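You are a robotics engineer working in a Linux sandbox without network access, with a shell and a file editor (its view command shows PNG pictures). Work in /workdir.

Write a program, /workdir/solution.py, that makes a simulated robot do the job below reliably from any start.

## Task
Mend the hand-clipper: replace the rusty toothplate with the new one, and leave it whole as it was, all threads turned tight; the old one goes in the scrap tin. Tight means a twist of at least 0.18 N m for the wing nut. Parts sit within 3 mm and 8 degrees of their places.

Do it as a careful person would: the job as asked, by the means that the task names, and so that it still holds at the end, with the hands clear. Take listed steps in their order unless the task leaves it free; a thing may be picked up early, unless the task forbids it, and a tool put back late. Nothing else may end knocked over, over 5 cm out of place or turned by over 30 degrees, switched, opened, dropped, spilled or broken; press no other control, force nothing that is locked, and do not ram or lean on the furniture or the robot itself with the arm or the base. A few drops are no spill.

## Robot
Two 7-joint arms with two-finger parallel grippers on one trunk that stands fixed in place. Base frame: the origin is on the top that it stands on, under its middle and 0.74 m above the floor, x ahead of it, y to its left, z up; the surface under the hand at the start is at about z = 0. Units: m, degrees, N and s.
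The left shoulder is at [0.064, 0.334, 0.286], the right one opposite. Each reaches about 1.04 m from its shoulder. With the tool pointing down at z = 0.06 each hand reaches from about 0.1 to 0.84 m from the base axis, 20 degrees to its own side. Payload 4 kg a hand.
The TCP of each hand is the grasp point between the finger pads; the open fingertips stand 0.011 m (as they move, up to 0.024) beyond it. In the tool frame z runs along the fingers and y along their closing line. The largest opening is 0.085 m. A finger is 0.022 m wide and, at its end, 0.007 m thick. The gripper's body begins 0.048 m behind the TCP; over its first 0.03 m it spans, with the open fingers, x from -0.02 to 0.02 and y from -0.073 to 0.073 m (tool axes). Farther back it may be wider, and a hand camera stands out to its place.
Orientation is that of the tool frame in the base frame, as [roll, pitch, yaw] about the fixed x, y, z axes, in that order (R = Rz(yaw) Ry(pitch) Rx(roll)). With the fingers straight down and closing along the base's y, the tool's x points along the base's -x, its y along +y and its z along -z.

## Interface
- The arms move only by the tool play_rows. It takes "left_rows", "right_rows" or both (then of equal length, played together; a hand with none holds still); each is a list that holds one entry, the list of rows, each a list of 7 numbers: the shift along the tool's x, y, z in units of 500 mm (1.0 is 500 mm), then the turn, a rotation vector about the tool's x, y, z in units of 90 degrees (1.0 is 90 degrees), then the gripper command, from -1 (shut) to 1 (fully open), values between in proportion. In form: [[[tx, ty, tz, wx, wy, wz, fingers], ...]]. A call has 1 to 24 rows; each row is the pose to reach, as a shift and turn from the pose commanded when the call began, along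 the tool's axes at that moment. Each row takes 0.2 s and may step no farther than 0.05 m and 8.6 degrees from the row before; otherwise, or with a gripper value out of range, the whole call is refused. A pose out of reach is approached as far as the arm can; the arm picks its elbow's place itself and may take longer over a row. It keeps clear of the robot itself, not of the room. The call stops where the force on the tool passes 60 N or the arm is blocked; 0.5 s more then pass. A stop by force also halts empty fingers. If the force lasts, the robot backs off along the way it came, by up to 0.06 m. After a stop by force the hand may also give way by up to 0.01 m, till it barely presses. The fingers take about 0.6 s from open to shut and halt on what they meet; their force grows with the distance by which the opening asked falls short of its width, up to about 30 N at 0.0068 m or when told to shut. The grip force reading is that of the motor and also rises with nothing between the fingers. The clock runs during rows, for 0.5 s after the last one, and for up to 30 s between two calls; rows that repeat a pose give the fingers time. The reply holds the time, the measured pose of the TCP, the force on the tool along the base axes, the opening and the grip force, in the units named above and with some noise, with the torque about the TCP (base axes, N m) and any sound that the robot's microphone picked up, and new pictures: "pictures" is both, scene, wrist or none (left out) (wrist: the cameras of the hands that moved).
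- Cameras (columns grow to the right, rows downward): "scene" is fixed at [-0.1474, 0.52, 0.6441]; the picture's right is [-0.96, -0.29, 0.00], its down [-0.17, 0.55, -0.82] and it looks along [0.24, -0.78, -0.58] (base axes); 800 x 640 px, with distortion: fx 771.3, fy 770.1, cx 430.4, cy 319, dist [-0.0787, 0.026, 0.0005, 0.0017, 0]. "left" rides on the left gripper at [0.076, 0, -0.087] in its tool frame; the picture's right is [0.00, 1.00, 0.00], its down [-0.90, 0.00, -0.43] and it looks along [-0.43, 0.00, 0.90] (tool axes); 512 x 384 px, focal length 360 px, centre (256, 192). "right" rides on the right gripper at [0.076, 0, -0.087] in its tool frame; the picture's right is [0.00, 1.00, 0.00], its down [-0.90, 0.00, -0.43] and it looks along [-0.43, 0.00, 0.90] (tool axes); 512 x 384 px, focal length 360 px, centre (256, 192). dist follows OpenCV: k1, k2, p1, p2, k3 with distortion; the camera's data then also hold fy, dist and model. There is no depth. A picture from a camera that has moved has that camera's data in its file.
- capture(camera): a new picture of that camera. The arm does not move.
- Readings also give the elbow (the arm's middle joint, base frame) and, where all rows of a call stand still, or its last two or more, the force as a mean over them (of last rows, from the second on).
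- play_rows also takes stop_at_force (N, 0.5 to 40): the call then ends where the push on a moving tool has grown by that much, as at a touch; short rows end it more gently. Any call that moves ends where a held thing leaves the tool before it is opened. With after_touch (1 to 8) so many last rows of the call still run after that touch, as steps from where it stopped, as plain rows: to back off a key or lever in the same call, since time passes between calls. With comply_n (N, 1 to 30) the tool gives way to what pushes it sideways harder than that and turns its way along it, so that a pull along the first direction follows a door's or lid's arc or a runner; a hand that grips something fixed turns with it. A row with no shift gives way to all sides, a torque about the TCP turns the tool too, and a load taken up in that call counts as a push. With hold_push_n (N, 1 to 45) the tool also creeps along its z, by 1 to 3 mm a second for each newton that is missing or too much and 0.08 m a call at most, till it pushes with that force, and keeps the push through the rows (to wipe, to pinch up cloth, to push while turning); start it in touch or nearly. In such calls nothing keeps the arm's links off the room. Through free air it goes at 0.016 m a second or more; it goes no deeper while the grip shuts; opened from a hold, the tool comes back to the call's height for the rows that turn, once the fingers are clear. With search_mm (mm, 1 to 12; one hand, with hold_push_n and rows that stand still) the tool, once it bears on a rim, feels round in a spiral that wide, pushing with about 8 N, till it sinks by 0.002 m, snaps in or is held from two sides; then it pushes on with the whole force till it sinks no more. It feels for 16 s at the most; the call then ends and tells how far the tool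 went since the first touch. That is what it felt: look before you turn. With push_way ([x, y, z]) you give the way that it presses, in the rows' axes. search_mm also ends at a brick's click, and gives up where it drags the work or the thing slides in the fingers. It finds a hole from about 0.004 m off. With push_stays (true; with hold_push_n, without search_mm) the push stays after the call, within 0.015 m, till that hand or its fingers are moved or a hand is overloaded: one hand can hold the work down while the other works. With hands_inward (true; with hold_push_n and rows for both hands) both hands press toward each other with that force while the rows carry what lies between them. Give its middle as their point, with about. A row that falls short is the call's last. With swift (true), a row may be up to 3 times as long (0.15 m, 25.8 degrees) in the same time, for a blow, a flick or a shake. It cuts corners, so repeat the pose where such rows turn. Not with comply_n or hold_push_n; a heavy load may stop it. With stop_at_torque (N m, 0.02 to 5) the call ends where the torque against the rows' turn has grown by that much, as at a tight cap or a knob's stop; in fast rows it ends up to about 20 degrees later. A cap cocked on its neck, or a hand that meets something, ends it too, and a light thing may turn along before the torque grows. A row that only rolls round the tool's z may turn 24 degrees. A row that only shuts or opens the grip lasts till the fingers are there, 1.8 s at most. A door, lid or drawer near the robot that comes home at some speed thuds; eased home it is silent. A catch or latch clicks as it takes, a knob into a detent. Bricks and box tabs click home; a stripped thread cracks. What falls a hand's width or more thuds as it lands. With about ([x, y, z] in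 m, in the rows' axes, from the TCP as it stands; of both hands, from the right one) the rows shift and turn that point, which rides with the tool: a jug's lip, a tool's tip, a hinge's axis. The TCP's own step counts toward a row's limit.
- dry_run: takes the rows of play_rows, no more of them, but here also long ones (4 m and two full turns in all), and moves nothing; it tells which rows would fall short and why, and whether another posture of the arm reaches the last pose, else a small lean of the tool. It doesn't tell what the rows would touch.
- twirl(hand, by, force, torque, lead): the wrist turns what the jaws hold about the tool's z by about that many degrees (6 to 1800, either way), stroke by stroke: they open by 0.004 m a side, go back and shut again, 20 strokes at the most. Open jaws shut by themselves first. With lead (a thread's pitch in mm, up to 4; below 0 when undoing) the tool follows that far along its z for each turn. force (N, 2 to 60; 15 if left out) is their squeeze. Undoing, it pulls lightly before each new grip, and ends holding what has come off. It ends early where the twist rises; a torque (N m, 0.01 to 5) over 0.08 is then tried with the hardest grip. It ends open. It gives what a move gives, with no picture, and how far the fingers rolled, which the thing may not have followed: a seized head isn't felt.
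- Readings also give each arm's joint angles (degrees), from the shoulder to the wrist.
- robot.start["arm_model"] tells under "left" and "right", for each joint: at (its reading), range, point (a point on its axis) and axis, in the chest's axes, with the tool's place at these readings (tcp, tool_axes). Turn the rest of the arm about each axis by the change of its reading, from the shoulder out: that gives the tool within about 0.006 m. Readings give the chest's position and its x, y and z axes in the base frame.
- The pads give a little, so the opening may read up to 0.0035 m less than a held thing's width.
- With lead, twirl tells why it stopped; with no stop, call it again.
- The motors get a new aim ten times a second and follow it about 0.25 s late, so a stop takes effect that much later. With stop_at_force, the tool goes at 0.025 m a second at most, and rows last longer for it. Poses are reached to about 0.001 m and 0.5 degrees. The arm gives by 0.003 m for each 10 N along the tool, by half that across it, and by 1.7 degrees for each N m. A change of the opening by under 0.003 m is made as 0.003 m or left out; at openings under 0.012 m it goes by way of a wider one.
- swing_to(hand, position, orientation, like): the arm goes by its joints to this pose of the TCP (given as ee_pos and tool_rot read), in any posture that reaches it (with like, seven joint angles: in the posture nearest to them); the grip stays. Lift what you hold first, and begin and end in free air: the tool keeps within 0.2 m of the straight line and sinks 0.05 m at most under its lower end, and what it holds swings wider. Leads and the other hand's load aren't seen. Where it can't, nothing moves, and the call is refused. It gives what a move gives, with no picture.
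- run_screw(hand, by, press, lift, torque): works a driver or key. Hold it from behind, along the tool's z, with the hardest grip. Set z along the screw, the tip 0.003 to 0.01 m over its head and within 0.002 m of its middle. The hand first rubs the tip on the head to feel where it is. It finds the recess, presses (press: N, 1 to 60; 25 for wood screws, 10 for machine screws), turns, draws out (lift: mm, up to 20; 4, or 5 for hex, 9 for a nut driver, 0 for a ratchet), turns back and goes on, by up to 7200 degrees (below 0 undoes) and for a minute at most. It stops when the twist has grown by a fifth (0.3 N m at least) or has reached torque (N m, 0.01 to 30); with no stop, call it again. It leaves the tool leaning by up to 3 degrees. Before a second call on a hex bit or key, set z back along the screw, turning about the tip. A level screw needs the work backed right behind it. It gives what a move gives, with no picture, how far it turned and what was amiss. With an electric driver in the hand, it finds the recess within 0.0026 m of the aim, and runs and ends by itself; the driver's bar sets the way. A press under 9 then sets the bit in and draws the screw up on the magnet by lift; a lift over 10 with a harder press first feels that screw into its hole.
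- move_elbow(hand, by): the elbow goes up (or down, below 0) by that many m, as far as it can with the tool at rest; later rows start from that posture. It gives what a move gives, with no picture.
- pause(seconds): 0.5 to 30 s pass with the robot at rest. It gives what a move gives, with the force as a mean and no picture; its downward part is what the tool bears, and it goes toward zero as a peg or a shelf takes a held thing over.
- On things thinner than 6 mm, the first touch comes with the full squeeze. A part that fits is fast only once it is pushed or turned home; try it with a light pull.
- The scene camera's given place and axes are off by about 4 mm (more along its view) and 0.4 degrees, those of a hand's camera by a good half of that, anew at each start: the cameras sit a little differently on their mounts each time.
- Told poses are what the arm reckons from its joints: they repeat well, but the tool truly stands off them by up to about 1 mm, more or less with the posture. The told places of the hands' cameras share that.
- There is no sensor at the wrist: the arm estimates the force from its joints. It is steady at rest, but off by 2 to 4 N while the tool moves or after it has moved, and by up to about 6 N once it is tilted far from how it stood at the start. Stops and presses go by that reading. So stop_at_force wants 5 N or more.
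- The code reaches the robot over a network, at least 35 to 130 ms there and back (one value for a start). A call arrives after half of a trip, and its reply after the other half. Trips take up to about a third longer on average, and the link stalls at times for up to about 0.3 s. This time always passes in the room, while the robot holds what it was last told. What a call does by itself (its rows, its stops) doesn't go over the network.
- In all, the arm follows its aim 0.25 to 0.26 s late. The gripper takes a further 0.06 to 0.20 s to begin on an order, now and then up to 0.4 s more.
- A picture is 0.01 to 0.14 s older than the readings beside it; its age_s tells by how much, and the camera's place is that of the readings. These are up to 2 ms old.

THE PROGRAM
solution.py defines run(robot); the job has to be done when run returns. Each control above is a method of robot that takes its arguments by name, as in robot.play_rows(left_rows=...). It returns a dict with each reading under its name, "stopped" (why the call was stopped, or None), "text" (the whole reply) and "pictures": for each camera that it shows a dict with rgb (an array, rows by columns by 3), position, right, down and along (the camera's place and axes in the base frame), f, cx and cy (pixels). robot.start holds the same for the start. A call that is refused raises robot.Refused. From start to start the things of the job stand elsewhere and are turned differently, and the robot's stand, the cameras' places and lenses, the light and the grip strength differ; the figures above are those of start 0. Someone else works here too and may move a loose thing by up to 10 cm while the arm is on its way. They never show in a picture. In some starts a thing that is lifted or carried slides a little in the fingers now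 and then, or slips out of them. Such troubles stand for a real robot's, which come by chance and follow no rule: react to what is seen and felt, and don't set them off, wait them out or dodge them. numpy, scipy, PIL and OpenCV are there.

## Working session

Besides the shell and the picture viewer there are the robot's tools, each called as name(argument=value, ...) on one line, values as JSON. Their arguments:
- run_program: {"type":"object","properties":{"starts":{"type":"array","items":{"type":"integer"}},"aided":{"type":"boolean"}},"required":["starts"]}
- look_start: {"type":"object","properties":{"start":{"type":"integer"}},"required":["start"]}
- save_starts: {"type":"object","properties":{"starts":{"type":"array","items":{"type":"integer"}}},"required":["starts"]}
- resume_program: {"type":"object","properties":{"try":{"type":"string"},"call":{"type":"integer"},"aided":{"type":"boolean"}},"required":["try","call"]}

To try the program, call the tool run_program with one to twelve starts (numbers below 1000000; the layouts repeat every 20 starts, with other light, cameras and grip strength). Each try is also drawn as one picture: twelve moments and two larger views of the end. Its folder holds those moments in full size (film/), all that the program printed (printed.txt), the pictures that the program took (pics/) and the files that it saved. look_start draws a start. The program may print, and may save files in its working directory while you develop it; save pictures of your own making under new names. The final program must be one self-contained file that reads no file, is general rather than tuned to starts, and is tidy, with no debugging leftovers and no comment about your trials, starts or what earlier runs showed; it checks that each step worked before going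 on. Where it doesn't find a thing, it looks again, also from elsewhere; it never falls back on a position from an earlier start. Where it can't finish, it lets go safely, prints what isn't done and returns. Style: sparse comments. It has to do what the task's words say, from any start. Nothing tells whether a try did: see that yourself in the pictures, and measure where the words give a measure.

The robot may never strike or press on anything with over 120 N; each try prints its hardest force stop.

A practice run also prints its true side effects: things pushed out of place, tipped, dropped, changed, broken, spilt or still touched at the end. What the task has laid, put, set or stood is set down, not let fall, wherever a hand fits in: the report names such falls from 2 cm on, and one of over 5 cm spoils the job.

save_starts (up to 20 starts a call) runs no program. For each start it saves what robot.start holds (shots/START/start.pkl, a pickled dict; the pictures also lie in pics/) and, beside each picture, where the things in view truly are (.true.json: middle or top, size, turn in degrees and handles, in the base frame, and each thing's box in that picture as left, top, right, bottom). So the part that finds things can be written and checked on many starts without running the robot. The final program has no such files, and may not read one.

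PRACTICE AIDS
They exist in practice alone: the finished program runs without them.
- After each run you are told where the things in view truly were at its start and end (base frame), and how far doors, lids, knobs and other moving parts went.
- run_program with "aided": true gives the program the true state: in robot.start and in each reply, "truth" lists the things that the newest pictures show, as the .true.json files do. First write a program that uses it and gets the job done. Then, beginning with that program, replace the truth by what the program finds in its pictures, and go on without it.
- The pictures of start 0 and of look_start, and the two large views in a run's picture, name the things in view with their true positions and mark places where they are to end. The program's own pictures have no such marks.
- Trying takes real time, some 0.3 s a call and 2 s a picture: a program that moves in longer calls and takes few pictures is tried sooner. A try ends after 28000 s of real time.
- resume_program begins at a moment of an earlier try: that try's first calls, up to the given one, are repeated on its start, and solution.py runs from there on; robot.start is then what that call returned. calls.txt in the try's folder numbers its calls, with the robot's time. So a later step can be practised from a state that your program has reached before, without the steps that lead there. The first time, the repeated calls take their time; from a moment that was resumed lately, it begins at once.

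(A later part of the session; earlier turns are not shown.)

```bash
cd /workdir; grep -v "play {'stop_at_force': \(20\|6\)}" runs/024_start23/log.txt | sed 's/ tq .*q7/ q7/' | cut -c1-200
```

```text
=== DROP cover (10, -12) 84 0 0 0
   t335 spot #37 head cover (404.1 -211.6 -40.0 y-0.1 t0.0) w85.3 True  score 0.74
   t343 pick #38 head cover (404.2 -211.1 -27.8 y-0.1 t0.1) w42.8 None  score 0.57
   TROUBLE Slipped('test') call 219 at (300.6 -226.6 117.3 y-0.1 t179.9) 
   truth [('head cover', [0.288, -0.229, 0.06], -20.0, 63, [0.035, 0.085])]
13 find the head cover | call 222 t 351 cpu 1
      discern #43 head cover [ 300.63 -227.75   20.  ] 130 score 0.41 cpu 95 [ 288.43 -229.62   59.53] yaw -26 tilt 117 ([0.288, -0.229, 0.06], -20.0, 63, [0.035, 0.085])
   t361 recover #43 head cover (330.7 -246.6 82.6 y-25.5 t116.9) w85.3 None   fitted False astray True
14 pick up the head cover | call 231 t 361 cpu 96
   t392 choose_grip #43 head cover (330.7 -246.6 82.6 y-25.5 t116.9) w85.3 (279.3 -226.0 69.3 y-17.9 t147.1)   pinch 56.9 lean [-11.62 -30.77   0.  ]
   t398 spot #44 head cover (330.6 -247.6 82.6 y-26.6 t116.9) w85.3 True  score 0.56
   t398 choose_grip #44 head cover (330.6 -247.6 82.6 y-26.6 t116.9) w85.3 (279.6 -226.0 69.3 y-18.9 t147.1)   pinch 56.9 lean [-12.2  -30.55   0.  ]
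   t410 pick #45 head cover (331.1 -247.4 106.8 y-26.0 t116.9) w57.3 None  score 0.40
15 lay the head cover aside | call 243 t 410 cpu 98
   t411 parking #45 head cover (331.1 -247.5 106.7 y-26.0 t116.9) w57.3 (416.5 128.2 -24.3 y5.2 t29.1)  
      regard #46 head cover still 0.17 slid 0.32 d [ 0.92 -0.07  0.49] [ 0.37 -4.3  -0.04] SLID true-est [-1.9 -0.2 -3.1] tilt 148
      play {'stop_at_force': 5} touch at [403.2 125.5  30.9] goal [403.5  125.41  21.82] F [-3.1  1.   0.3] q7 141.4 []
   t422 set_down #46 head cover (416.5 128.2 -24.3 y5.2 t29.1) w72.5 None  
16 find the head cover | call 252 t 422 cpu 98
      play {} short at [403.5 126.6 243.2] goal [403.5  125.41 257.93] F [-3.3  0.8 -1.1] q7 128.9 []
   TROUBLE Trouble('the arm did not get where it was sent') call 254 at (403.5 126.6 243.2 y5.3 t120.7) "solution.py", line 833, in go
17 find the head cover | call 256 t 428 cpu 98
      askew False elbow off 116 roll off -23 [  0.2  61.8 -42.6  57.1  -2.  117.7 133.6] (403.5 126.4 243.9 y5.3 t120.8)
      discern #50 head cover [399.96 126.27   8.  ] 52.31825960572117 score 0.63 cpu 6 [395.11 124.94  10.52] yaw 113 tilt 180 ([0.395, 0.125, 0.011], -173.0, 180, [0.0, 0.022])
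   t439 recover #50 head cover (395.0 126.5 62.0 y113.2 t179.9) w84.5 None   fitted False astray True
18 pick up the head cover | call 265 t 439 cpu 105
   t446 choose_grip #50 head cover (395.0 126.5 62.0 y113.2 t179.9) w84.5 (395.9 117.8 22.3 y-83.4 t132.0)   pinch 42.8 lean [47.65  5.44  0.  ]
   t453 spot #51 head cover (394.6 125.9 62.0 y113.2 t179.9) w84.5 True  score 0.74
   t453 choose_grip #51 head cover (394.6 125.9 62.0 y113.2 t179.9) w84.5 (395.6 117.1 22.3 y-83.5 t132.0)   pinch 42.8 lean [47.65  5.4   0.  ]
   t465 pick #52 head cover (394.0 126.7 86.4 y4.1 t179.9) w42.8 None  score 0.54
19 lay the head cover aside | call 277 t 465 cpu 108
   t467 parking #52 head cover (394.5 126.4 86.0 y-106.5 t179.9) w42.8 (412.4 170.8 29.2 y156.6 t92.1)  
      regard #53 head cover still 0.63 slid 0.67 d [ 0.12 -0.03  0.19] [ 0.11  0.12 -0.18]  true-est [-1.  -1.  -0.4] tilt 92
      play {'stop_at_force': 5} touch at [396.7 134.5  37.8] goal [396.59 134.48  30.04] F [-1.2  1.8 -0.8] q7 -62.6 []
   t478 set_down #53 head cover (412.4 170.8 29.2 y156.6 t92.1) w57.3 None  
20 find the head cover | call 286 t 478 cpu 108
      discern #57 head cover [380.73 116.41   8.  ] 52.31825960572117 score 0.56 cpu 15 [391.89 124.35  28.18] yaw 157 tilt 90 ([0.392, 0.125, 0.029], 157.0, 90, [0.0, 0.057])
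   t489 recover #57 head cover (412.0 171.2 26.8 y156.6 t89.7) w85.3 None   fitted False astray True
21 pick up the head cover | call 295 t 489 cpu 124
   t506 choose_grip #57 head cover (412.0 171.2 26.8 y156.6 t89.7) w85.3 (389.5 118.7 42.4 y67.4 t150.3)   pinch 42.8 lean [ 27.39 -11.6    0.  ]
   t509 spot #58 head cover (412.0 171.2 26.8 y156.4 t89.7) w85.3 True  score 0.57
   t509 choose_grip #58 head cover (412.0 171.2 26.8 y156.4 t89.7) w85.3 (389.4 118.7 42.4 y67.3 t150.3)   pinch 42.8 lean [ 27.37 -11.66   0.  ]
   t517 pick #59 head cover (412.5 171.7 51.8 y156.6 t89.8) w42.8 None  score 0.50
22 lay the head cover aside | call 304 t 517 cpu 125
   t518 parking #59 head cover (412.5 171.5 51.5 y156.5 t89.8) w42.8 (403.4 122.6 -40.0 y156.5 t0.0)  
      regard #60 head cover still 0.70 slid 0.73 d [ 0.01 -0.01  0.55] [ 0.08  0.74 -0.06]  true-est [-0.5 -0.9  0.4] tilt 0
      play {'stop_at_force': 5} touch at [408.9 136.   20.9] goal [409.32 136.28  10.75] F [-1.1  0.9  0.6] q7 112.7 []
   t528 set_down #60 head cover (403.4 122.6 -40.0 y156.5 t0.0) w57.3 None  
   t528 spot #61 head cover (403.0 122.8 -40.0 y156.6 t0.0) w57.3 True  score 0.71
=== RESULT cover True
=== DROP nut (53, -40) 75 0 0 0
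   t536 spot #62 wing nut (283.6 -115.7 -70.0 y159.0 t0.0) w85.3 True  score 0.63
   t548 pick #63 wing nut (283.9 -116.3 -57.5 y159.1 t0.1) w14.0 None  score 0.61
   TROUBLE Slipped('test') call 332 at (343.3 -255.7 101.7 y179.6 t179.8) 
   truth [('wing nut', [0.343, -0.256, 0.04], -1.0, 0, [0.03, 0.049])]
23 find the wing nut | call 335 t 562 cpu 126
      discern #68 wing nut [ 343.42 -255.77   20.  ] 130 score 0.59 cpu 1 [ 343.13 -256.18   39.88] yaw 179 tilt 0 ([0.343, -0.256, 0.04], -1.0, 0, [0.03, 0.049])
   t575 recover #68 wing nut (342.7 -256.0 -39.4 y178.6 t0.4) w85.3 None   fitted False astray True
24 pick up the wing nut | call 346 t 575 cpu 128
   t578 choose_grip #68 wing nut (342.7 -256.0 -39.4 y178.6 t0.4) w85.3 (348.4 -256.3 59.2 y177.5 t167.7)   pinch 14 lean [ 0.42 12.34  0.  ]
   t582 spot #69 wing nut (342.8 -256.1 -39.4 y178.8 t0.4) w85.3 True  score 0.62
   t582 choose_grip #69 wing nut (342.8 -256.1 -39.4 y178.8 t0.4) w85.3 (348.5 -256.4 59.2 y177.7 t167.7)   pinch 14 lean [ 0.38 12.34  0.  ]
   t595 pick #70 wing nut (342.8 -256.1 -27.4 y-179.9 t0.4) w14.0 None  score 0.35
25 lay the wing nut aside | call 359 t 595 cpu 130
   t596 parking #70 wing nut (342.9 -256.2 -27.6 y-179.9 t0.4) w14.0 (404.0 -260.0 -70.0 y-89.9 t0.0)  
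      regard #71 wing nut still 0.48 slid 0.50 d [-0.06 -0.02 -0.05] [ 0.06 -0.19  0.13]  true-est [ 0.3 -1.1 -0.1] tilt 0
      play {'stop_at_force': 5} touch at [ 404.6 -255.3   29.6] goal [ 404.14 -255.     21.58] F [ 0.3  1.  -0.2] q7 -128.5 []
   t608 set_down #71 wing nut (404.0 -260.0 -70.0 y-89.9 t0.0) w44.7 None  
   t608 spot #72 wing nut (404.2 -262.2 -70.0 y-90.2 t0.0) w44.7 True  score 0.54
=== RESULT nut True
=== DROP washer (24, -20) 60 0 0 0
   t616 spot #73 washer (187.1 -212.7 -62.0 y10.7 t0.0) w84.8 True  score 0.79
   t628 pick #74 washer (187.3 -212.3 -50.7 y11.2 t0.1) w18.5 None  score 0.59
   TROUBLE Slipped('test') call 391 at (317.2 -234.9 87.1 y6.7 t178.9) 
   truth [('brass washer', [0.315, -0.234, 0.041], -8.0, 0, [0.037, 0.045])]
26 find the washer | call 394 t 638 cpu 131
      discern #79 washer [ 317.45 -235.34   20.  ] 130 score 0.70 cpu 1 [ 314.77 -233.89   41.63] yaw -105 tilt 1 ([0.315, -0.234, 0.041], -8.0, 0, [0.037, 0.045])
   t648 recover #79 washer (314.4 -234.4 -24.3 y-105.0 t0.5) w85.3 None   fitted False astray True
27 pick up the washer | call 403 t 648 cpu 133
   t653 spot #80 washer (314.3 -234.6 -24.3 y-105.5 t0.5) w85.3 True  score 0.67
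   t663 pick #81 washer (314.3 -235.2 -3.9 y-104.8 t0.5) w18.5 None  score 0.58
28 lay the washer aside | call 412 t 663 cpu 138
   t664 parking #81 washer (314.3 -234.9 -4.2 y-104.8 t0.5) w18.5 (392.0 -200.0 -62.0 y-104.9 t0.0)  
      regard #82 washer still 0.50 slid 0.52 d [-0.07  0.02  0.04] [-0.02  1.58 -0.  ]  true-est [-0.3  0.4 -0.2] tilt 0
      play {'stop_at_force': 5} touch at [ 391.7 -200.    26.2] goal [ 391.98 -199.71   18.88] F [-0.4  0.4  0.6] q7 10.1 []
   t672 set_down #82 washer (392.0 -200.0 -62.0 y-104.9 t0.0) w33.5 None  
   t672 spot #83 washer (391.4 -199.7 -62.0 y-104.2 t0.0) w33.5 True  score 0.70
=== RESULT washer True
=== DROP new (-54, -45) 70 0 0 0
   t675 spot #84 new toothplate (346.3 -100.0 -35.0 y-127.6 t0.0) w85.3 True  score 0.65
   t685 pick #85 new toothplate (346.1 -100.2 -22.7 y-127.9 t0.2) w12.0 None  score 0.44
   TROUBLE Slipped('test') call 438 at (235.7 -263.6 100.1 y90.3 t179.9) 
   truth [('new toothplate', [0.223, -0.26, 0.022], 0.0, 64, [0.0, 0.044])]
29 find the new toothplate | call 441 t 697 cpu 138
      discern #90 new toothplate [ 226.26 -261.46    8.  ] 40.358430550805 score 0.50 cpu 16 [ 223.1  -261.09   22.15] yaw -0 tilt 64 ([0.223, -0.26, 0.022], 0.0, 64, [0.0, 0.044])
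   t707 recover #90 new toothplate (260.4 -283.4 4.0 y-0.3 t63.6) w84.8 None   fitted False astray True
30 pick up the new toothplate | call 450 t 707 cpu 155
   t723 choose_grip #90 new toothplate (260.4 -283.4 4.0 y-0.3 t63.6) w84.8 (223.2 -260.7 41.0 y14.3 t171.6)   pinch 24.4 lean [-0.98  8.39  0.  ]
   t728 spot #91 new toothplate (260.5 -283.5 4.0 y-0.2 t63.6) w84.8 True  score 0.54
   t728 choose_grip #91 new toothplate (260.5 -283.5 4.0 y-0.2 t63.6) w84.8 (227.8 -261.0 41.5 y5.4 t159.6)   pinch 24.4 lean [-0.77 20.39  0.  ]
   t738 pick #92 new toothplate (259.8 -283.9 15.4 y-0.9 t63.6) w24.0 None  score 0.49
31 lay the new toothplate aside | call 461 t 738 cpu 156
   t740 parking #92 new toothplate (260.4 -283.9 15.9 y-0.9 t63.6) w24.0 (529.1 82.2 -20.1 y58.6 t29.1)  
      regard #93 new toothplate still 0.44 slid 0.46 d [ 1.62  0.08 -1.74] [ 0.27 -0.09  0.02]  true-est [-0.8 -0.1  0.5] tilt 29
      play {'stop_at_force': 5} touch at [507.2  89.2  30.6] goal [507.2   88.58  23.04] F [-1.3  0.8 -0.1] q7 137.5 []
   t756 set_down #93 new toothplate (529.1 82.2 -20.1 y58.6 t29.1) w38.0 None  
32 find the new toothplate | call 472 t 756 cpu 156
      discern #97 new toothplate [500.06  76.73   8.  ] 40.358430550805 score 0.64 cpu 1 [501.67  80.19   8.09] yaw 58 tilt 0 ([0.501, 0.08, 0.007], 58.0, 0, [0.0, 0.015])
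   t775 recover #97 new toothplate (519.8 69.0 -35.0 y58.2 t0.0) w85.3 None   fitted False astray False
=== RESULT new True
=== DROP lever (45, -70) 70 0 20 0
   t781 spot #98 finger lever (158.4 -94.5 -41.5 y-29.7 t0.0) w85.3 True  score 0.64
   t791 pick #99 finger lever (158.5 -94.4 -29.5 y-29.9 t0.1) w9.5 None  score 0.57
   TROUBLE Slipped('test') call 502 at (336.1 -272.9 95.5 y-142.1 t179.9) 
   truth [('finger lever', [0.357, -0.28, 0.031], 44.0, 22, [-0.001, 0.063]), ('coil spring', [0.42, -0.388, 0.006], 122.0, 57, [-0.002, 0.014])]
33 find the finger lever | call 505 t 808 cpu 158
      discern #104 finger lever [ 391.18 -297.41    8.  ] 100.16195977802212 score 0.62 cpu 9 [ 357.85 -280.94   31.23] yaw 42 tilt 22 ([0.357, -0.28, 0.031], 44.0, 22, [-0.001, 0.063])
   t820 spot #104 spring (294.6 -245.2 5.3 y42.3 t22.0) w85.3 False  score 0.00
   t820 recover #104 finger lever (294.6 -245.2 5.3 y42.3 t22.0) w85.3 None   fitted False astray True
34 find the spring | call 514 t 820 cpu 168
      discern #108 spring [ 419.63 -388.41    8.  ] 28.41640786499874 score 0.23 cpu 1 [ 422.94 -390.43    3.04] yaw 140 tilt 59 ([0.42, -0.388, 0.006], 122.0, 57, [-0.002, 0.014])
      discern #111 spring [ 326.24 -260.69   20.  ] 130 score 0.00 cpu 0 ([0.42, -0.388, 0.006], 122.0, 57, [-0.002, 0.014])
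      play {} short at [ 344.1 -271.2  291.4] goal [ 344.31 -271.12  340.  ] F [ 0.1 -1.1 -1.2] q7 -34.3 []
      discern #121 spring [ 419.77 -387.49    8.  ] 28.41640786499874 score 0.21 cpu 1 [ 411.17 -386.45   12.1 ] yaw 67 tilt 85 ([0.42, -0.388, 0.006], 122.0, 57, [-0.002, 0.014])
      discern #124 spring [ 290.34 -260.39   30.  ] 130 score 0.00 cpu 0 ([0.42, -0.388, 0.006], 122.0, 57, [-0.002, 0.014])
      discern #127 spring [279.67  17.52   0.  ] 80 score 0.00 cpu 0 ([0.42, -0.388, 0.006], 122.0, 57, [-0.002, 0.014])
   TROUBLE Trouble('the spring is not to be seen') call 573 at (260.3 11.8 116.0 y-68.2 t179.8) ion.py", line 1079, in recover
35 find the finger lever | call 575 t 933 cpu 174
      discern #131 finger lever [ 390.57 -293.91    8.  ] 100.16195977802212 score 0.60 cpu 14 [ 357.71 -280.66   30.97] yaw 42 tilt 22 ([0.357, -0.28, 0.031], 44.0, 22, [-0.001, 0.063])
   t944 recover #131 finger lever (294.7 -244.5 5.2 y42.2 t21.7) w85.3 None   fitted False astray True
36 find the spring | call 584 t 944 cpu 189
      discern #135 spring [ 420.18 -388.5     8.  ] 28.41640786499874 score 0.40 cpu 1 [ 416.51 -387.92    7.85] yaw -12 tilt 82 ([0.42, -0.388, 0.006], 122.0, 57, [-0.002, 0.014])
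   t968 recover #135 spring (373.6 -390.3 -20.5 y29.7 t49.3) w85.3 None   fitted False astray True
37 pick up the finger lever | call 591 t 968 cpu 191
   t970 choose_grip #135 finger lever (294.7 -244.5 5.2 y42.2 t21.7) w85.3 (357.8 -266.8 54.0 y79.6 t167.5)   pinch 9.3 lean [-5.28 11.3   0.  ]
   t973 spot #136 finger lever (295.0 -245.3 5.2 y42.3 t21.7) w85.3 True  score 0.64
   t973 choose_grip #136 finger lever (295.0 -245.3 5.2 y42.3 t21.7) w85.3 (358.2 -267.4 54.0 y79.7 t167.5)   pinch 9.3 lean [-5.32 11.29  0.  ]
   t983 pick #137 finger lever (294.8 -244.4 46.3 y42.6 t21.9) w9.5 None  score 0.54
38 lay the finger lever aside | call 601 t 983 cpu 192
   t984 parking #137 finger lever (294.7 -244.3 45.9 y42.6 t21.8) w9.5 (247.4 -111.2 -41.5 y73.5 t0.0)  
      regard #138 finger lever still 0.73 slid 0.73 d [-0.01 -0.03 -0.15] [ 0.18 -0.22  0.04]  true-est [-1.7  0.7  1. ] tilt 1
      play {'stop_at_force': 5} touch at [ 293.7 -109.4   26.4] goal [ 293.74 -108.47   20.4 ] F [ 0.2 -0.6 -0.8] q7 106.1 []
   t995 set_down #138 finger lever (247.4 -111.2 -41.5 y73.5 t0.0) w20.0 None  
   t995 spot #139 finger lever (246.5 -111.6 -41.5 y73.1 t0.0) w20.0 True  score 0.67
39 pick up the spring | call 611 t 995 cpu 193
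   TROUBLE Trouble('the spring lies where the fingers do not get at it') call 612 at (293.7 -108.6 56.6 y0.7 t168.3) py", line 1129, in choose_grip
40 find the spring | call 614 t 1002 cpu 194
      discern #143 spring [ 418.77 -387.92    8.  ] 28.41640786499874 score 0.28 cpu 1 [ 410.85 -384.25   13.39] yaw 19 tilt 58 ([0.42, -0.388, 0.006], 122.0, 57, [-0.002, 0.014])
      discern #146 spring [ 416.51 -387.92   13.  ] 130 score 0.39 cpu 1 [ 417.9  -388.15    6.3 ] yaw -29 tilt 97 ([0.42, -0.388, 0.006], 122.0, 57, [-0.002, 0.014])
      play {} short at [ 351.5 -368.   272.6] goal [ 351.68 -370.55  340.  ] F [ 0.9 -0.4 -1.3] q7 124.6 []
      discern #156 spring [ 417.6  -384.29    8.  ] 28.41640786499874 score 0.25 cpu 1 [ 418.13 -389.09    5.7 ] yaw 118 tilt 64 ([0.42, -0.388, 0.006], 122.0, 57, [-0.002, 0.014])
      discern #159 spring [ 290.34 -260.39   30.  ] 130 score 0.00 cpu 0 ([0.42, -0.388, 0.006], 122.0, 57, [-0.002, 0.014])
      discern #162 spring [279.67  17.52   0.  ] 80 score 0.00 cpu 0 ([0.42, -0.388, 0.006], 122.0, 57, [-0.002, 0.014])
   TROUBLE Trouble('the spring is not to be seen') call 667 at (259.7 11.5 115.7 y-94.2 t180.0) ion.py", line 1079, in recover
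41 find the spring | call 669 t 1076 cpu 201
      discern #166 spring [ 418.7  -387.78    8.  ] 28.41640786499874 score 0.38 cpu 1 [ 422.7  -390.2     2.92] yaw -48 tilt 33 ([0.42, -0.388, 0.006], 122.0, 57, [-0.002, 0.014])
< truncated lines 158-179 >
... spring [ 290.34 -260.39   30.  ] 130 score 0.00 cpu 0 ([0.42, -0.388, 0.006], 122.0, 57, [-0.002, 0.014])
      discern #231 spring [279.67  17.52   0.  ] 80 score 0.00 cpu 0 ([0.42, -0.388, 0.006], 122.0, 57, [-0.002, 0.014])
   TROUBLE Trouble('the spring is not to be seen') call 835 at (258.0 12.1 116.4 y-164.1 t179.8) ion.py", line 1079, in recover
44 find the spring | call 837 t 1314 cpu 220
      discern #235 spring [ 418.76 -387.54    8.  ] 28.41640786499874 score 0.35 cpu 1 [ 421.59 -389.99    3.69] yaw -50 tilt 23 ([0.42, -0.388, 0.006], 122.0, 57, [-0.002, 0.014])
      discern #238 spring [ 416.51 -387.92   13.  ] 130 score 0.38 cpu 1 [ 417.49 -388.36    6.4 ] yaw -25 tilt 97 ([0.42, -0.388, 0.006], 122.0, 57, [-0.002, 0.014])
      play {} short at [ 351.5 -368.5  272.4] goal [ 351.68 -370.55  340.  ] F [ 0.7 -1.2 -1.5] q7 124.2 []
      discern #248 spring [ 420.63 -388.68    8.  ] 28.41640786499874 score 0.21 cpu 1 [ 411.26 -386.61   12.  ] yaw 32 tilt 52 ([0.42, -0.388, 0.006], 122.0, 57, [-0.002, 0.014])
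      discern #251 spring [ 290.34 -260.39   30.  ] 130 score 0.00 cpu 0 ([0.42, -0.388, 0.006], 122.0, 57, [-0.002, 0.014])
      discern #254 spring [279.67  17.52   0.  ] 80 score 0.00 cpu 0 ([0.42, -0.388, 0.006], 122.0, 57, [-0.002, 0.014])
   TROUBLE Trouble('the spring is not to be seen') call 891 at (259.7 12.2 115.7 y18.3 t179.7) ion.py", line 1079, in recover
=== RESULT lever False
=== DROP handle (-8, -50) 86 0 10 0
      askew False elbow off 68 roll off -16 [ 37.7  25.3 -27.1 113.9  16.6  44.5  90.4] (259.4 12.0 134.7 y15.1 t179.7)
   t1402 spot #255 thumb handle (411.6 9.4 -35.0 y29.1 t0.0) w85.3 True  score 0.71
   t1412 pick #256 thumb handle (410.4 8.3 -22.9 y29.0 t0.4) w9.5 None  score 0.65
   TROUBLE Slipped('test') call 910 at (281.4 -246.7 111.4 y-75.2 t179.5) 
   truth [('thumb handle', [0.192, -0.306, 0.008], 28.0, 0, [0.0, 0.017])]
45 find the spring | call 913 t 1421 cpu 227
      discern #261 spring [ 419.58 -386.67    8.  ] 28.41640786499874 score 0.28 cpu 1 [ 419.11 -388.72    6.84] yaw 44 tilt 115 ([0.42, -0.388, 0.006], 122.0, 57, [-0.002, 0.014])
      discern #264 spring [ 416.51 -387.92   13.  ] 130 score 0.25 cpu 1 [ 419.96 -388.7     6.56] yaw -58 tilt 20 ([0.42, -0.388, 0.006], 122.0, 57, [-0.002, 0.014])
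      play {} short at [ 351.4 -368.6  272.1] goal [ 351.68 -370.55  340.  ] F [ 1.5 -0.1 -1.2] q7 124.0 []
      discern #274 spring [ 420.26 -388.2     8.  ] 28.41640786499874 score 0.20 cpu 1 [ 411.31 -386.62   11.75] yaw 72 tilt 88 ([0.42, -0.388, 0.006], 122.0, 57, [-0.002, 0.014])
      discern #277 spring [ 290.34 -260.39   30.  ] 130 score 0.00 cpu 0 ([0.42, -0.388, 0.006], 122.0, 57, [-0.002, 0.014])
      discern #280 spring [279.67  17.52   0.  ] 80 score 0.00 cpu 0 ([0.42, -0.388, 0.006], 122.0, 57, [-0.002, 0.014])
   TROUBLE Trouble('the spring is not to be seen') call 975 at (259.6 12.6 116.0 y83.1 t179.8) ion.py", line 1079, in recover
46 find the spring | call 977 t 1530 cpu 233
      discern #284 spring [ 418.93 -388.47    8.  ] 28.41640786499874 score 0.30 cpu 1 [ 409.65 -383.53   14.51] yaw 16 tilt 57 ([0.42, -0.388, 0.006], 122.0, 57, [-0.002, 0.014])
      discern #287 spring [ 416.51 -387.92   13.  ] 130 score 0.38 cpu 1 [ 411.28 -386.54   12.09] yaw -16 tilt 84 ([0.42, -0.388, 0.006], 122.0, 57, [-0.002, 0.014])
      play {} short at [ 350.5 -369.1  271.6] goal [ 351.68 -370.55  340.  ] F [ 0.8 -1.1 -1.5] q7 124.6 []
      discern #297 spring [ 420.45 -388.05    8.  ] 28.41640786499874 score 0.22 cpu 1 [ 411.33 -386.94   11.61] yaw 34 tilt 52 ([0.42, -0.388, 0.006], 122.0, 57, [-0.002, 0.014])
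      discern #300 spring [ 290.34 -260.39   30.  ] 130 score 0.00 cpu 0 ([0.42, -0.388, 0.006], 122.0, 57, [-0.002, 0.014])
      discern #303 spring [279.67  17.52   0.  ] 80 score 0.00 cpu 0 ([0.42, -0.388, 0.006], 122.0, 57, [-0.002, 0.014])
   TROUBLE Trouble('the spring is not to be seen') call 1031 at (258.9 11.4 116.2 y-65.4 t179.6) ion.py", line 1079, in recover
47 find the spring | call 1033 t 1611 cpu 240
      discern #307 spring [ 418.96 -388.08    8.  ] 28.41640786499874 score 0.33 cpu 1 [ 421.32 -389.9     4.11] yaw 167 tilt 164 ([0.42, -0.388, 0.006], 122.0, 57, [-0.002, 0.014])
      discern #310 spring [ 416.51 -387.92   13.  ] 130 score 0.39 cpu 1 [ 419.66 -388.45    5.19] yaw 78 tilt 87 ([0.42, -0.388, 0.006], 122.0, 57, [-0.002, 0.014])
      play {} short at [ 350.5 -369.3  272. ] goal [ 351.68 -370.55  340.  ] F [-0.2 -0.1 -1.3] q7 124.1 []
      discern #320 spring [ 420.04 -388.2     8.  ] 28.41640786499874 score 0.26 cpu 1 [ 421.57 -390.51    4.2 ] yaw 141 tilt 106 ([0.42, -0.388, 0.006], 122.0, 57, [-0.002, 0.014])
      discern #323 spring [ 290.34 -260.39   30.  ] 130 score 0.00 cpu 0 ([0.42, -0.388, 0.006], 122.0, 57, [-0.002, 0.014])
      discern #326 spring [279.67  17.52   0.  ] 80 score 0.00 cpu 0 ([0.42, -0.388, 0.006], 122.0, 57, [-0.002, 0.014])
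   TROUBLE Trouble('the spring is not to be seen') call 1087 at (259.2 12.6 116.0 y-94.6 t179.8) ion.py", line 1079, in recover
48 find the spring | call 1089 t 1688 cpu 246
      askew False elbow off 66 roll off -15 [ 38.3  25.1 -26.1 114.   15.7  44.1  91.4] (259.4 11.9 134.8 y-74.9 t179.9)
      discern #330 spring [ 419.2  -388.23    8.  ] 28.41640786499874 score 0.40 cpu 1 [ 422.15 -390.11    3.57] yaw -176 tilt 144 ([0.42, -0.388, 0.006], 122.0, 57, [-0.002, 0.014])
      discern #333 spring [ 416.51 -387.92   13.  ] 130 score 0.37 cpu 1 [ 413.61 -387.38   10.49] yaw -14 tilt 85 ([0.42, -0.388, 0.006], 122.0, 57, [-0.002, 0.014])
      play {} short at [ 351.7 -369.   272.2] goal [ 351.68 -370.55  340.  ] F [ 0.3 -1.  -1.7] q7 124.1 []
      discern #343 spring [ 420.18 -388.22    8.  ] 28.41640786499874 score 0.21 cpu 1 [ 422.73 -390.09    3.16] yaw -45 tilt 22 ([0.42, -0.388, 0.006], 122.0, 57, [-0.002, 0.014])
      discern #346 spring [ 290.34 -260.39   30.  ] 130 score 0.00 cpu 0 ([0.42, -0.388, 0.006], 122.0, 57, [-0.002, 0.014])
      discern #349 spring [279.67  17.52   0.  ] 80 score 0.00 cpu 0 ([0.42, -0.388, 0.006], 122.0, 57, [-0.002, 0.014])
   TROUBLE Trouble('the spring is not to be seen') call 1143 at (260.9 13.2 116.5 y25.8 t179.6) ion.py", line 1079, in recover
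49 find the spring | call 1145 t 1768 cpu 252
      askew False elbow off 66 roll off -16 [ 38.2  25.1 -26.4 113.8  16.2  44.5  91. ] (260.4 12.4 135.6 y14.9 t179.6)
      discern #353 spring [ 419.18 -388.06    8.  ] 28.41640786499874 score 0.37 cpu 1 [ 421.85 -389.81    3.95] yaw -49 tilt 30 ([0.42, -0.388, 0.006], 122.0, 57, [-0.002, 0.014])
      discern #356 spring [ 416.51 -387.92   13.  ] 130 score 0.35 cpu 1 [ 405.   -384.99   17.4 ] yaw 72 tilt 91 ([0.42, -0.388, 0.006], 122.0, 57, [-0.002, 0.014])
      play {} short at [ 351.7 -369.   272.2] goal [ 351.68 -370.55  340.  ] F [-0.1  0.  -0.4] q7 124.3 []
      discern #366 spring [ 420.07 -388.11    8.  ] 28.41640786499874 score 0.26 cpu 1 [ 421.99 -390.54    3.58] yaw -52 tilt 23 ([0.42, -0.388, 0.006], 122.0, 57, [-0.002, 0.014])
      discern #369 spring [ 290.34 -260.39   30.  ] 130 score 0.00 cpu 0 ([0.42, -0.388, 0.006], 122.0, 57, [-0.002, 0.014])
      discern #372 spring [279.67  17.52   0.  ] 80 score 0.00 cpu 0 ([0.42, -0.388, 0.006], 122.0, 57, [-0.002, 0.014])
   TROUBLE Trouble('the spring is not to be seen') call 1199 at (259.0 11.0 115.6 y-70.9 t179.8) ion.py", line 1079, in recover
50 find the spring | call 1201 t 1850 cpu 259
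      discern #376 spring [ 420.06 -389.32    8.  ] 28.41640786499874 score 0.37 cpu 1 [ 421.46 -389.77    4.1 ] yaw 163 tilt 165 ([0.42, -0.388, 0.006], 122.0, 57, [-0.002, 0.014])
      discern #379 spring [ 416.51 -387.92   13.  ] 130 score 0.37 cpu 1 [ 416.29 -387.95    7.8 ] yaw 75 tilt 86 ([0.42, -0.388, 0.006], 122.0, 57, [-0.002, 0.014])
      play {} short at [ 351.  -369.1  272.7] goal [ 351.68 -370.55  340.  ] F [ 0.5 -1.2 -1. ] q7 124.4 []
      discern #389 spring [ 419.54 -387.54    8.  ] 28.41640786499874 score 0.22 cpu 1 [ 410.35 -385.46   12.15] yaw 60 tilt 89 ([0.42, -0.388, 0.006], 122.0, 57, [-0.002, 0.014])
      discern #392 spring [ 290.34 -260.39   30.  ] 130 score 0.00 cpu 0 ([0.42, -0.388, 0.006], 122.0, 57, [-0.002, 0.014])
      discern #395 spring [279.67  17.52   0.  ] 80 score 0.00 cpu 0 ([0.42, -0.388, 0.006], 122.0, 57, [-0.002, 0.014])
   TROUBLE Trouble('the spring is not to be seen') call 1255 at (258.8 11.8 116.1 y120.6 t179.6) ion.py", line 1079, in recover
51 find the spring | call 1257 t 1930 cpu 265
      discern #399 spring [ 419.01 -388.15    8.  ] 28.41640786499874 score 0.38 cpu 1 [ 421.42 -390.05    3.84] yaw 157 tilt 110 ([0.42, -0.388, 0.006], 122.0, 57, [-0.002, 0.014])
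      discern #402 spring [ 416.51 -387.92   13.  ] 130 score 0.39 cpu 1 [ 418.26 -388.5     6.18] yaw -14 tilt 87 ([0.42, -0.388, 0.006], 122.0, 57, [-0.002, 0.014])
      play {} short at [ 351.4 -368.5  272.3] goal [ 351.68 -370.55  340.  ] F [ 1.5 -0.6 -1.4] q7 124.4 []
      discern #412 spring [ 419.86 -387.7     8.  ] 28.41640786499874 score 0.22 cpu 1 [ 411.63 -386.85   12.06] yaw -10 tilt 80 ([0.42, -0.388, 0.006], 122.0, 57, [-0.002, 0.014])
      discern #415 spring [ 290.34 -260.39   30.  ] 130 score 0.00 cpu 0 ([0.42, -0.388, 0.006], 122.0, 57, [-0.002, 0.014])
      discern #418 spring [279.67  17.52   0.  ] 80 score 0.00 cpu 0 ([0.42, -0.388, 0.006], 122.0, 57, [-0.002, 0.014])
   TROUBLE Trouble('the spring is not to be seen') call 1311 at (257.9 11.6 115.9 y-0.8 t179.8) ion.py", line 1079, in recover
52 find the spring | call 1313 t 2015 cpu 272
      discern #422 spring [ 418.94 -388.49    8.  ] 28.41640786499874 score 0.36 cpu 1 [ 422.07 -390.22    3.27] yaw 133 tilt 14 ([0.42, -0.388, 0.006], 122.0, 57, [-0.002, 0.014])
      discern #425 spring [ 416.51 -387.92   13.  ] 130 score 0.31 cpu 1 [ 417.66 -387.56   10.8 ] yaw -43 tilt 21 ([0.42, -0.388, 0.006], 122.0, 57, [-0.002, 0.014])
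      play {} short at [ 350.9 -369.7  272.3] goal [ 351.68 -370.55  340.  ] F [ 1.3 -0.7 -1.8] q7 124.1 []
      discern #435 spring [ 419.88 -387.86    8.  ] 28.41640786499874 score 0.21 cpu 1 [ 411.69 -387.02   11.97] yaw -12 tilt 82 ([0.42, -0.388, 0.006], 122.0, 57, [-0.002, 0.014])
      discern #438 spring [ 290.34 -260.39   30.  ] 130 score 0.00 cpu 0 ([0.42, -0.388, 0.006], 122.0, 57, [-0.002, 0.014])
      discern #441 spring [279.67  17.52   0.  ] 80 score 0.00 cpu 0 ([0.42, -0.388, 0.006], 122.0, 57, [-0.002, 0.014])
   TROUBLE Trouble('the spring is not to be seen') call 1367 at (259.2 11.1 115.1 y-102.8 t179.8) ion.py", line 1079, in recover
53 find the spring | call 1369 t 2096 cpu 278
      discern #445 spring [ 418.79 -387.76    8.  ] 28.41640786499874 score 0.35 cpu 1 [ 422.36 -390.14    3.37] yaw 143 tilt 60 ([0.42, -0.388, 0.006], 122.0, 57, [-0.002, 0.014])
      discern #448 spring [ 416.51 -387.92   13.  ] 130 score 0.36 cpu 1 [ 405.02 -384.94   17.44] yaw 69 tilt 87 ([0.42, -0.388, 0.006], 122.0, 57, [-0.002, 0.014])
      play {} short at [ 351.7 -368.8  271.4] goal [ 351.68 -370.55  340.  ] F [ 1.5 -0.6 -2. ] q7 123.9 []
      discern #458 spring [ 419.74 -387.82    8.  ] 28.41640786499874 score 0.22 cpu 1 [ 411.39 -386.5    11.93] yaw 70 tilt 86 ([0.42, -0.388, 0.006], 122.0, 57, [-0.002, 0.014])
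      discern #461 spring [ 290.34 -260.39   30.  ] 130 score 0.00 cpu 0 ([0.42, -0.388, 0.006], 122.0, 57, [-0.002, 0.014])
      discern #464 spring [279.67  17.52   0.  ] 80 score 0.00 cpu 0 ([0.42, -0.388, 0.006], 122.0, 57, [-0.002, 0.014])
   TROUBLE Trouble('the spring is not to be seen') call 1423 at (259.0 12.5 116.9 y-47.9 t179.7) ion.py", line 1079, in recover
54 find the spring | call 1425 t 2178 cpu 284
      discern #468 spring [ 419.22 -388.11    8.  ] 28.41640786499874 score 0.37 cpu 1 [ 421.45 -389.88    4.09] yaw 154 tilt 105 ([0.42, -0.388, 0.006], 122.0, 57, [-0.002, 0.014])
      discern #471 spring [ 416.51 -387.92   13.  ] 130 score 0.35 cpu 1 [ 416.79 -387.57    7.47] yaw 108 tilt 112 ([0.42, -0.388, 0.006], 122.0, 57, [-0.002, 0.014])
      play {} short at [ 351.3 -368.9  273. ] goal [ 351.68 -370.55  340.  ] F [ 0.5 -1.1 -1.4] q7 124.2 []
      discern #481 spring [ 419.79 -387.36    8.  ] 28.41640786499874 score 0.25 cpu 1 [ 420.2  -388.06    6.52] yaw 133 tilt 61 ([0.42, -0.388, 0.006], 122.0, 57, [-0.002, 0.014])
      discern #484 spring [ 290.34 -260.39   30.  ] 130 score 0.00 cpu 0 ([0.42, -0.388, 0.006], 122.0, 57, [-0.002, 0.014])
      discern #487 spring [279.67  17.52   0.  ] 80 score 0.00 cpu 0 ([0.42, -0.388, 0.006], 122.0, 57, [-0.002, 0.014])
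   TROUBLE Trouble('the spring is not to be seen') call 1479 at (257.9 12.4 116.0 y107.1 t179.9) ion.py", line 1079, in recover
55 find the spring | call 1481 t 2260 cpu 291
      discern #491 spring [ 418.72 -388.31    8.  ] 28.41640786499874 score 0.34 cpu 1 [ 422.05 -390.15    3.58] yaw -60 tilt 91 ([0.42, -0.388, 0.006], 122.0, 57, [-0.002, 0.014])
      discern #494 spring [ 416.51 -387.92   13.  ] 130 score 0.38 cpu 1 [ 419.62 -389.32    5.66] yaw -46 tilt 27 ([0.42, -0.388, 0.006], 122.0, 57, [-0.002, 0.014])
      play {} short at [ 351.2 -368.8  271.9] goal [ 351.68 -370.55  340.  ] F [ 1.7 -0.1 -0.8] q7 124.4 []
      discern #504 spring [ 420.06 -388.      8.  ] 28.41640786499874 score 0.24 cpu 1 [ 422.11 -390.35    3.5 ] yaw -48 tilt 25 ([0.42, -0.388, 0.006], 122.0, 57, [-0.002, 0.014])
      discern #507 spring [ 290.34 -260.39   30.  ] 130 score 0.00 cpu 0 ([0.42, -0.388, 0.006], 122.0, 57, [-0.002, 0.014])
      discern #510 spring [279.67  17.52   0.  ] 80 score 0.00 cpu 0 ([0.42, -0.388, 0.006], 122.0, 57, [-0.002, 0.014])
   TROUBLE Trouble('the spring is not to be seen') call 1535 at (258.4 11.1 115.7 y-101.7 t179.9) ion.py", line 1079, in recover
56 find the spring | call 1537 t 2344 cpu 298
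      discern #514 spring [ 418.55 -388.26    8.  ] 28.41640786499874 score 0.35 cpu 1 [ 421.58 -389.81    3.62] yaw -49 tilt 31 ([0.42, -0.388, 0.006], 122.0, 57, [-0.002, 0.014])
      discern #517 spring [ 416.51 -387.92   13.  ] 130 score 0.33 cpu 1 [ 406.75 -385.62   15.92] yaw 69 tilt 86 ([0.42, -0.388, 0.006], 122.0, 57, [-0.002, 0.014])
      play {} short at [ 351.2 -369.5  272.3] goal [ 351.68 -370.55  340.  ] F [ 1.2 -0.1 -1.3] q7 124.2 []
      discern #527 spring [ 419.69 -387.93    8.  ] 28.41640786499874 score 0.22 cpu 1 [ 411.07 -386.5    11.85] yaw 67 tilt 85 ([0.42, -0.388, 0.006], 122.0, 57, [-0.002, 0.014])
      discern #530 spring [ 290.34 -260.39   30.  ] 130 score 0.00 cpu 0 ([0.42, -0.388, 0.006], 122.0, 57, [-0.002, 0.014])
      discern #533 spring [279.67  17.52   0.  ] 80 score 0.00 cpu 0 ([0.42, -0.388, 0.006], 122.0, 57, [-0.002, 0.014])
   TROUBLE Trouble('the spring is not to be seen') call 1591 at (259.1 12.9 115.9 y141.7 t179.8) ion.py", line 1079, in recover
=== RESULT handle False
```

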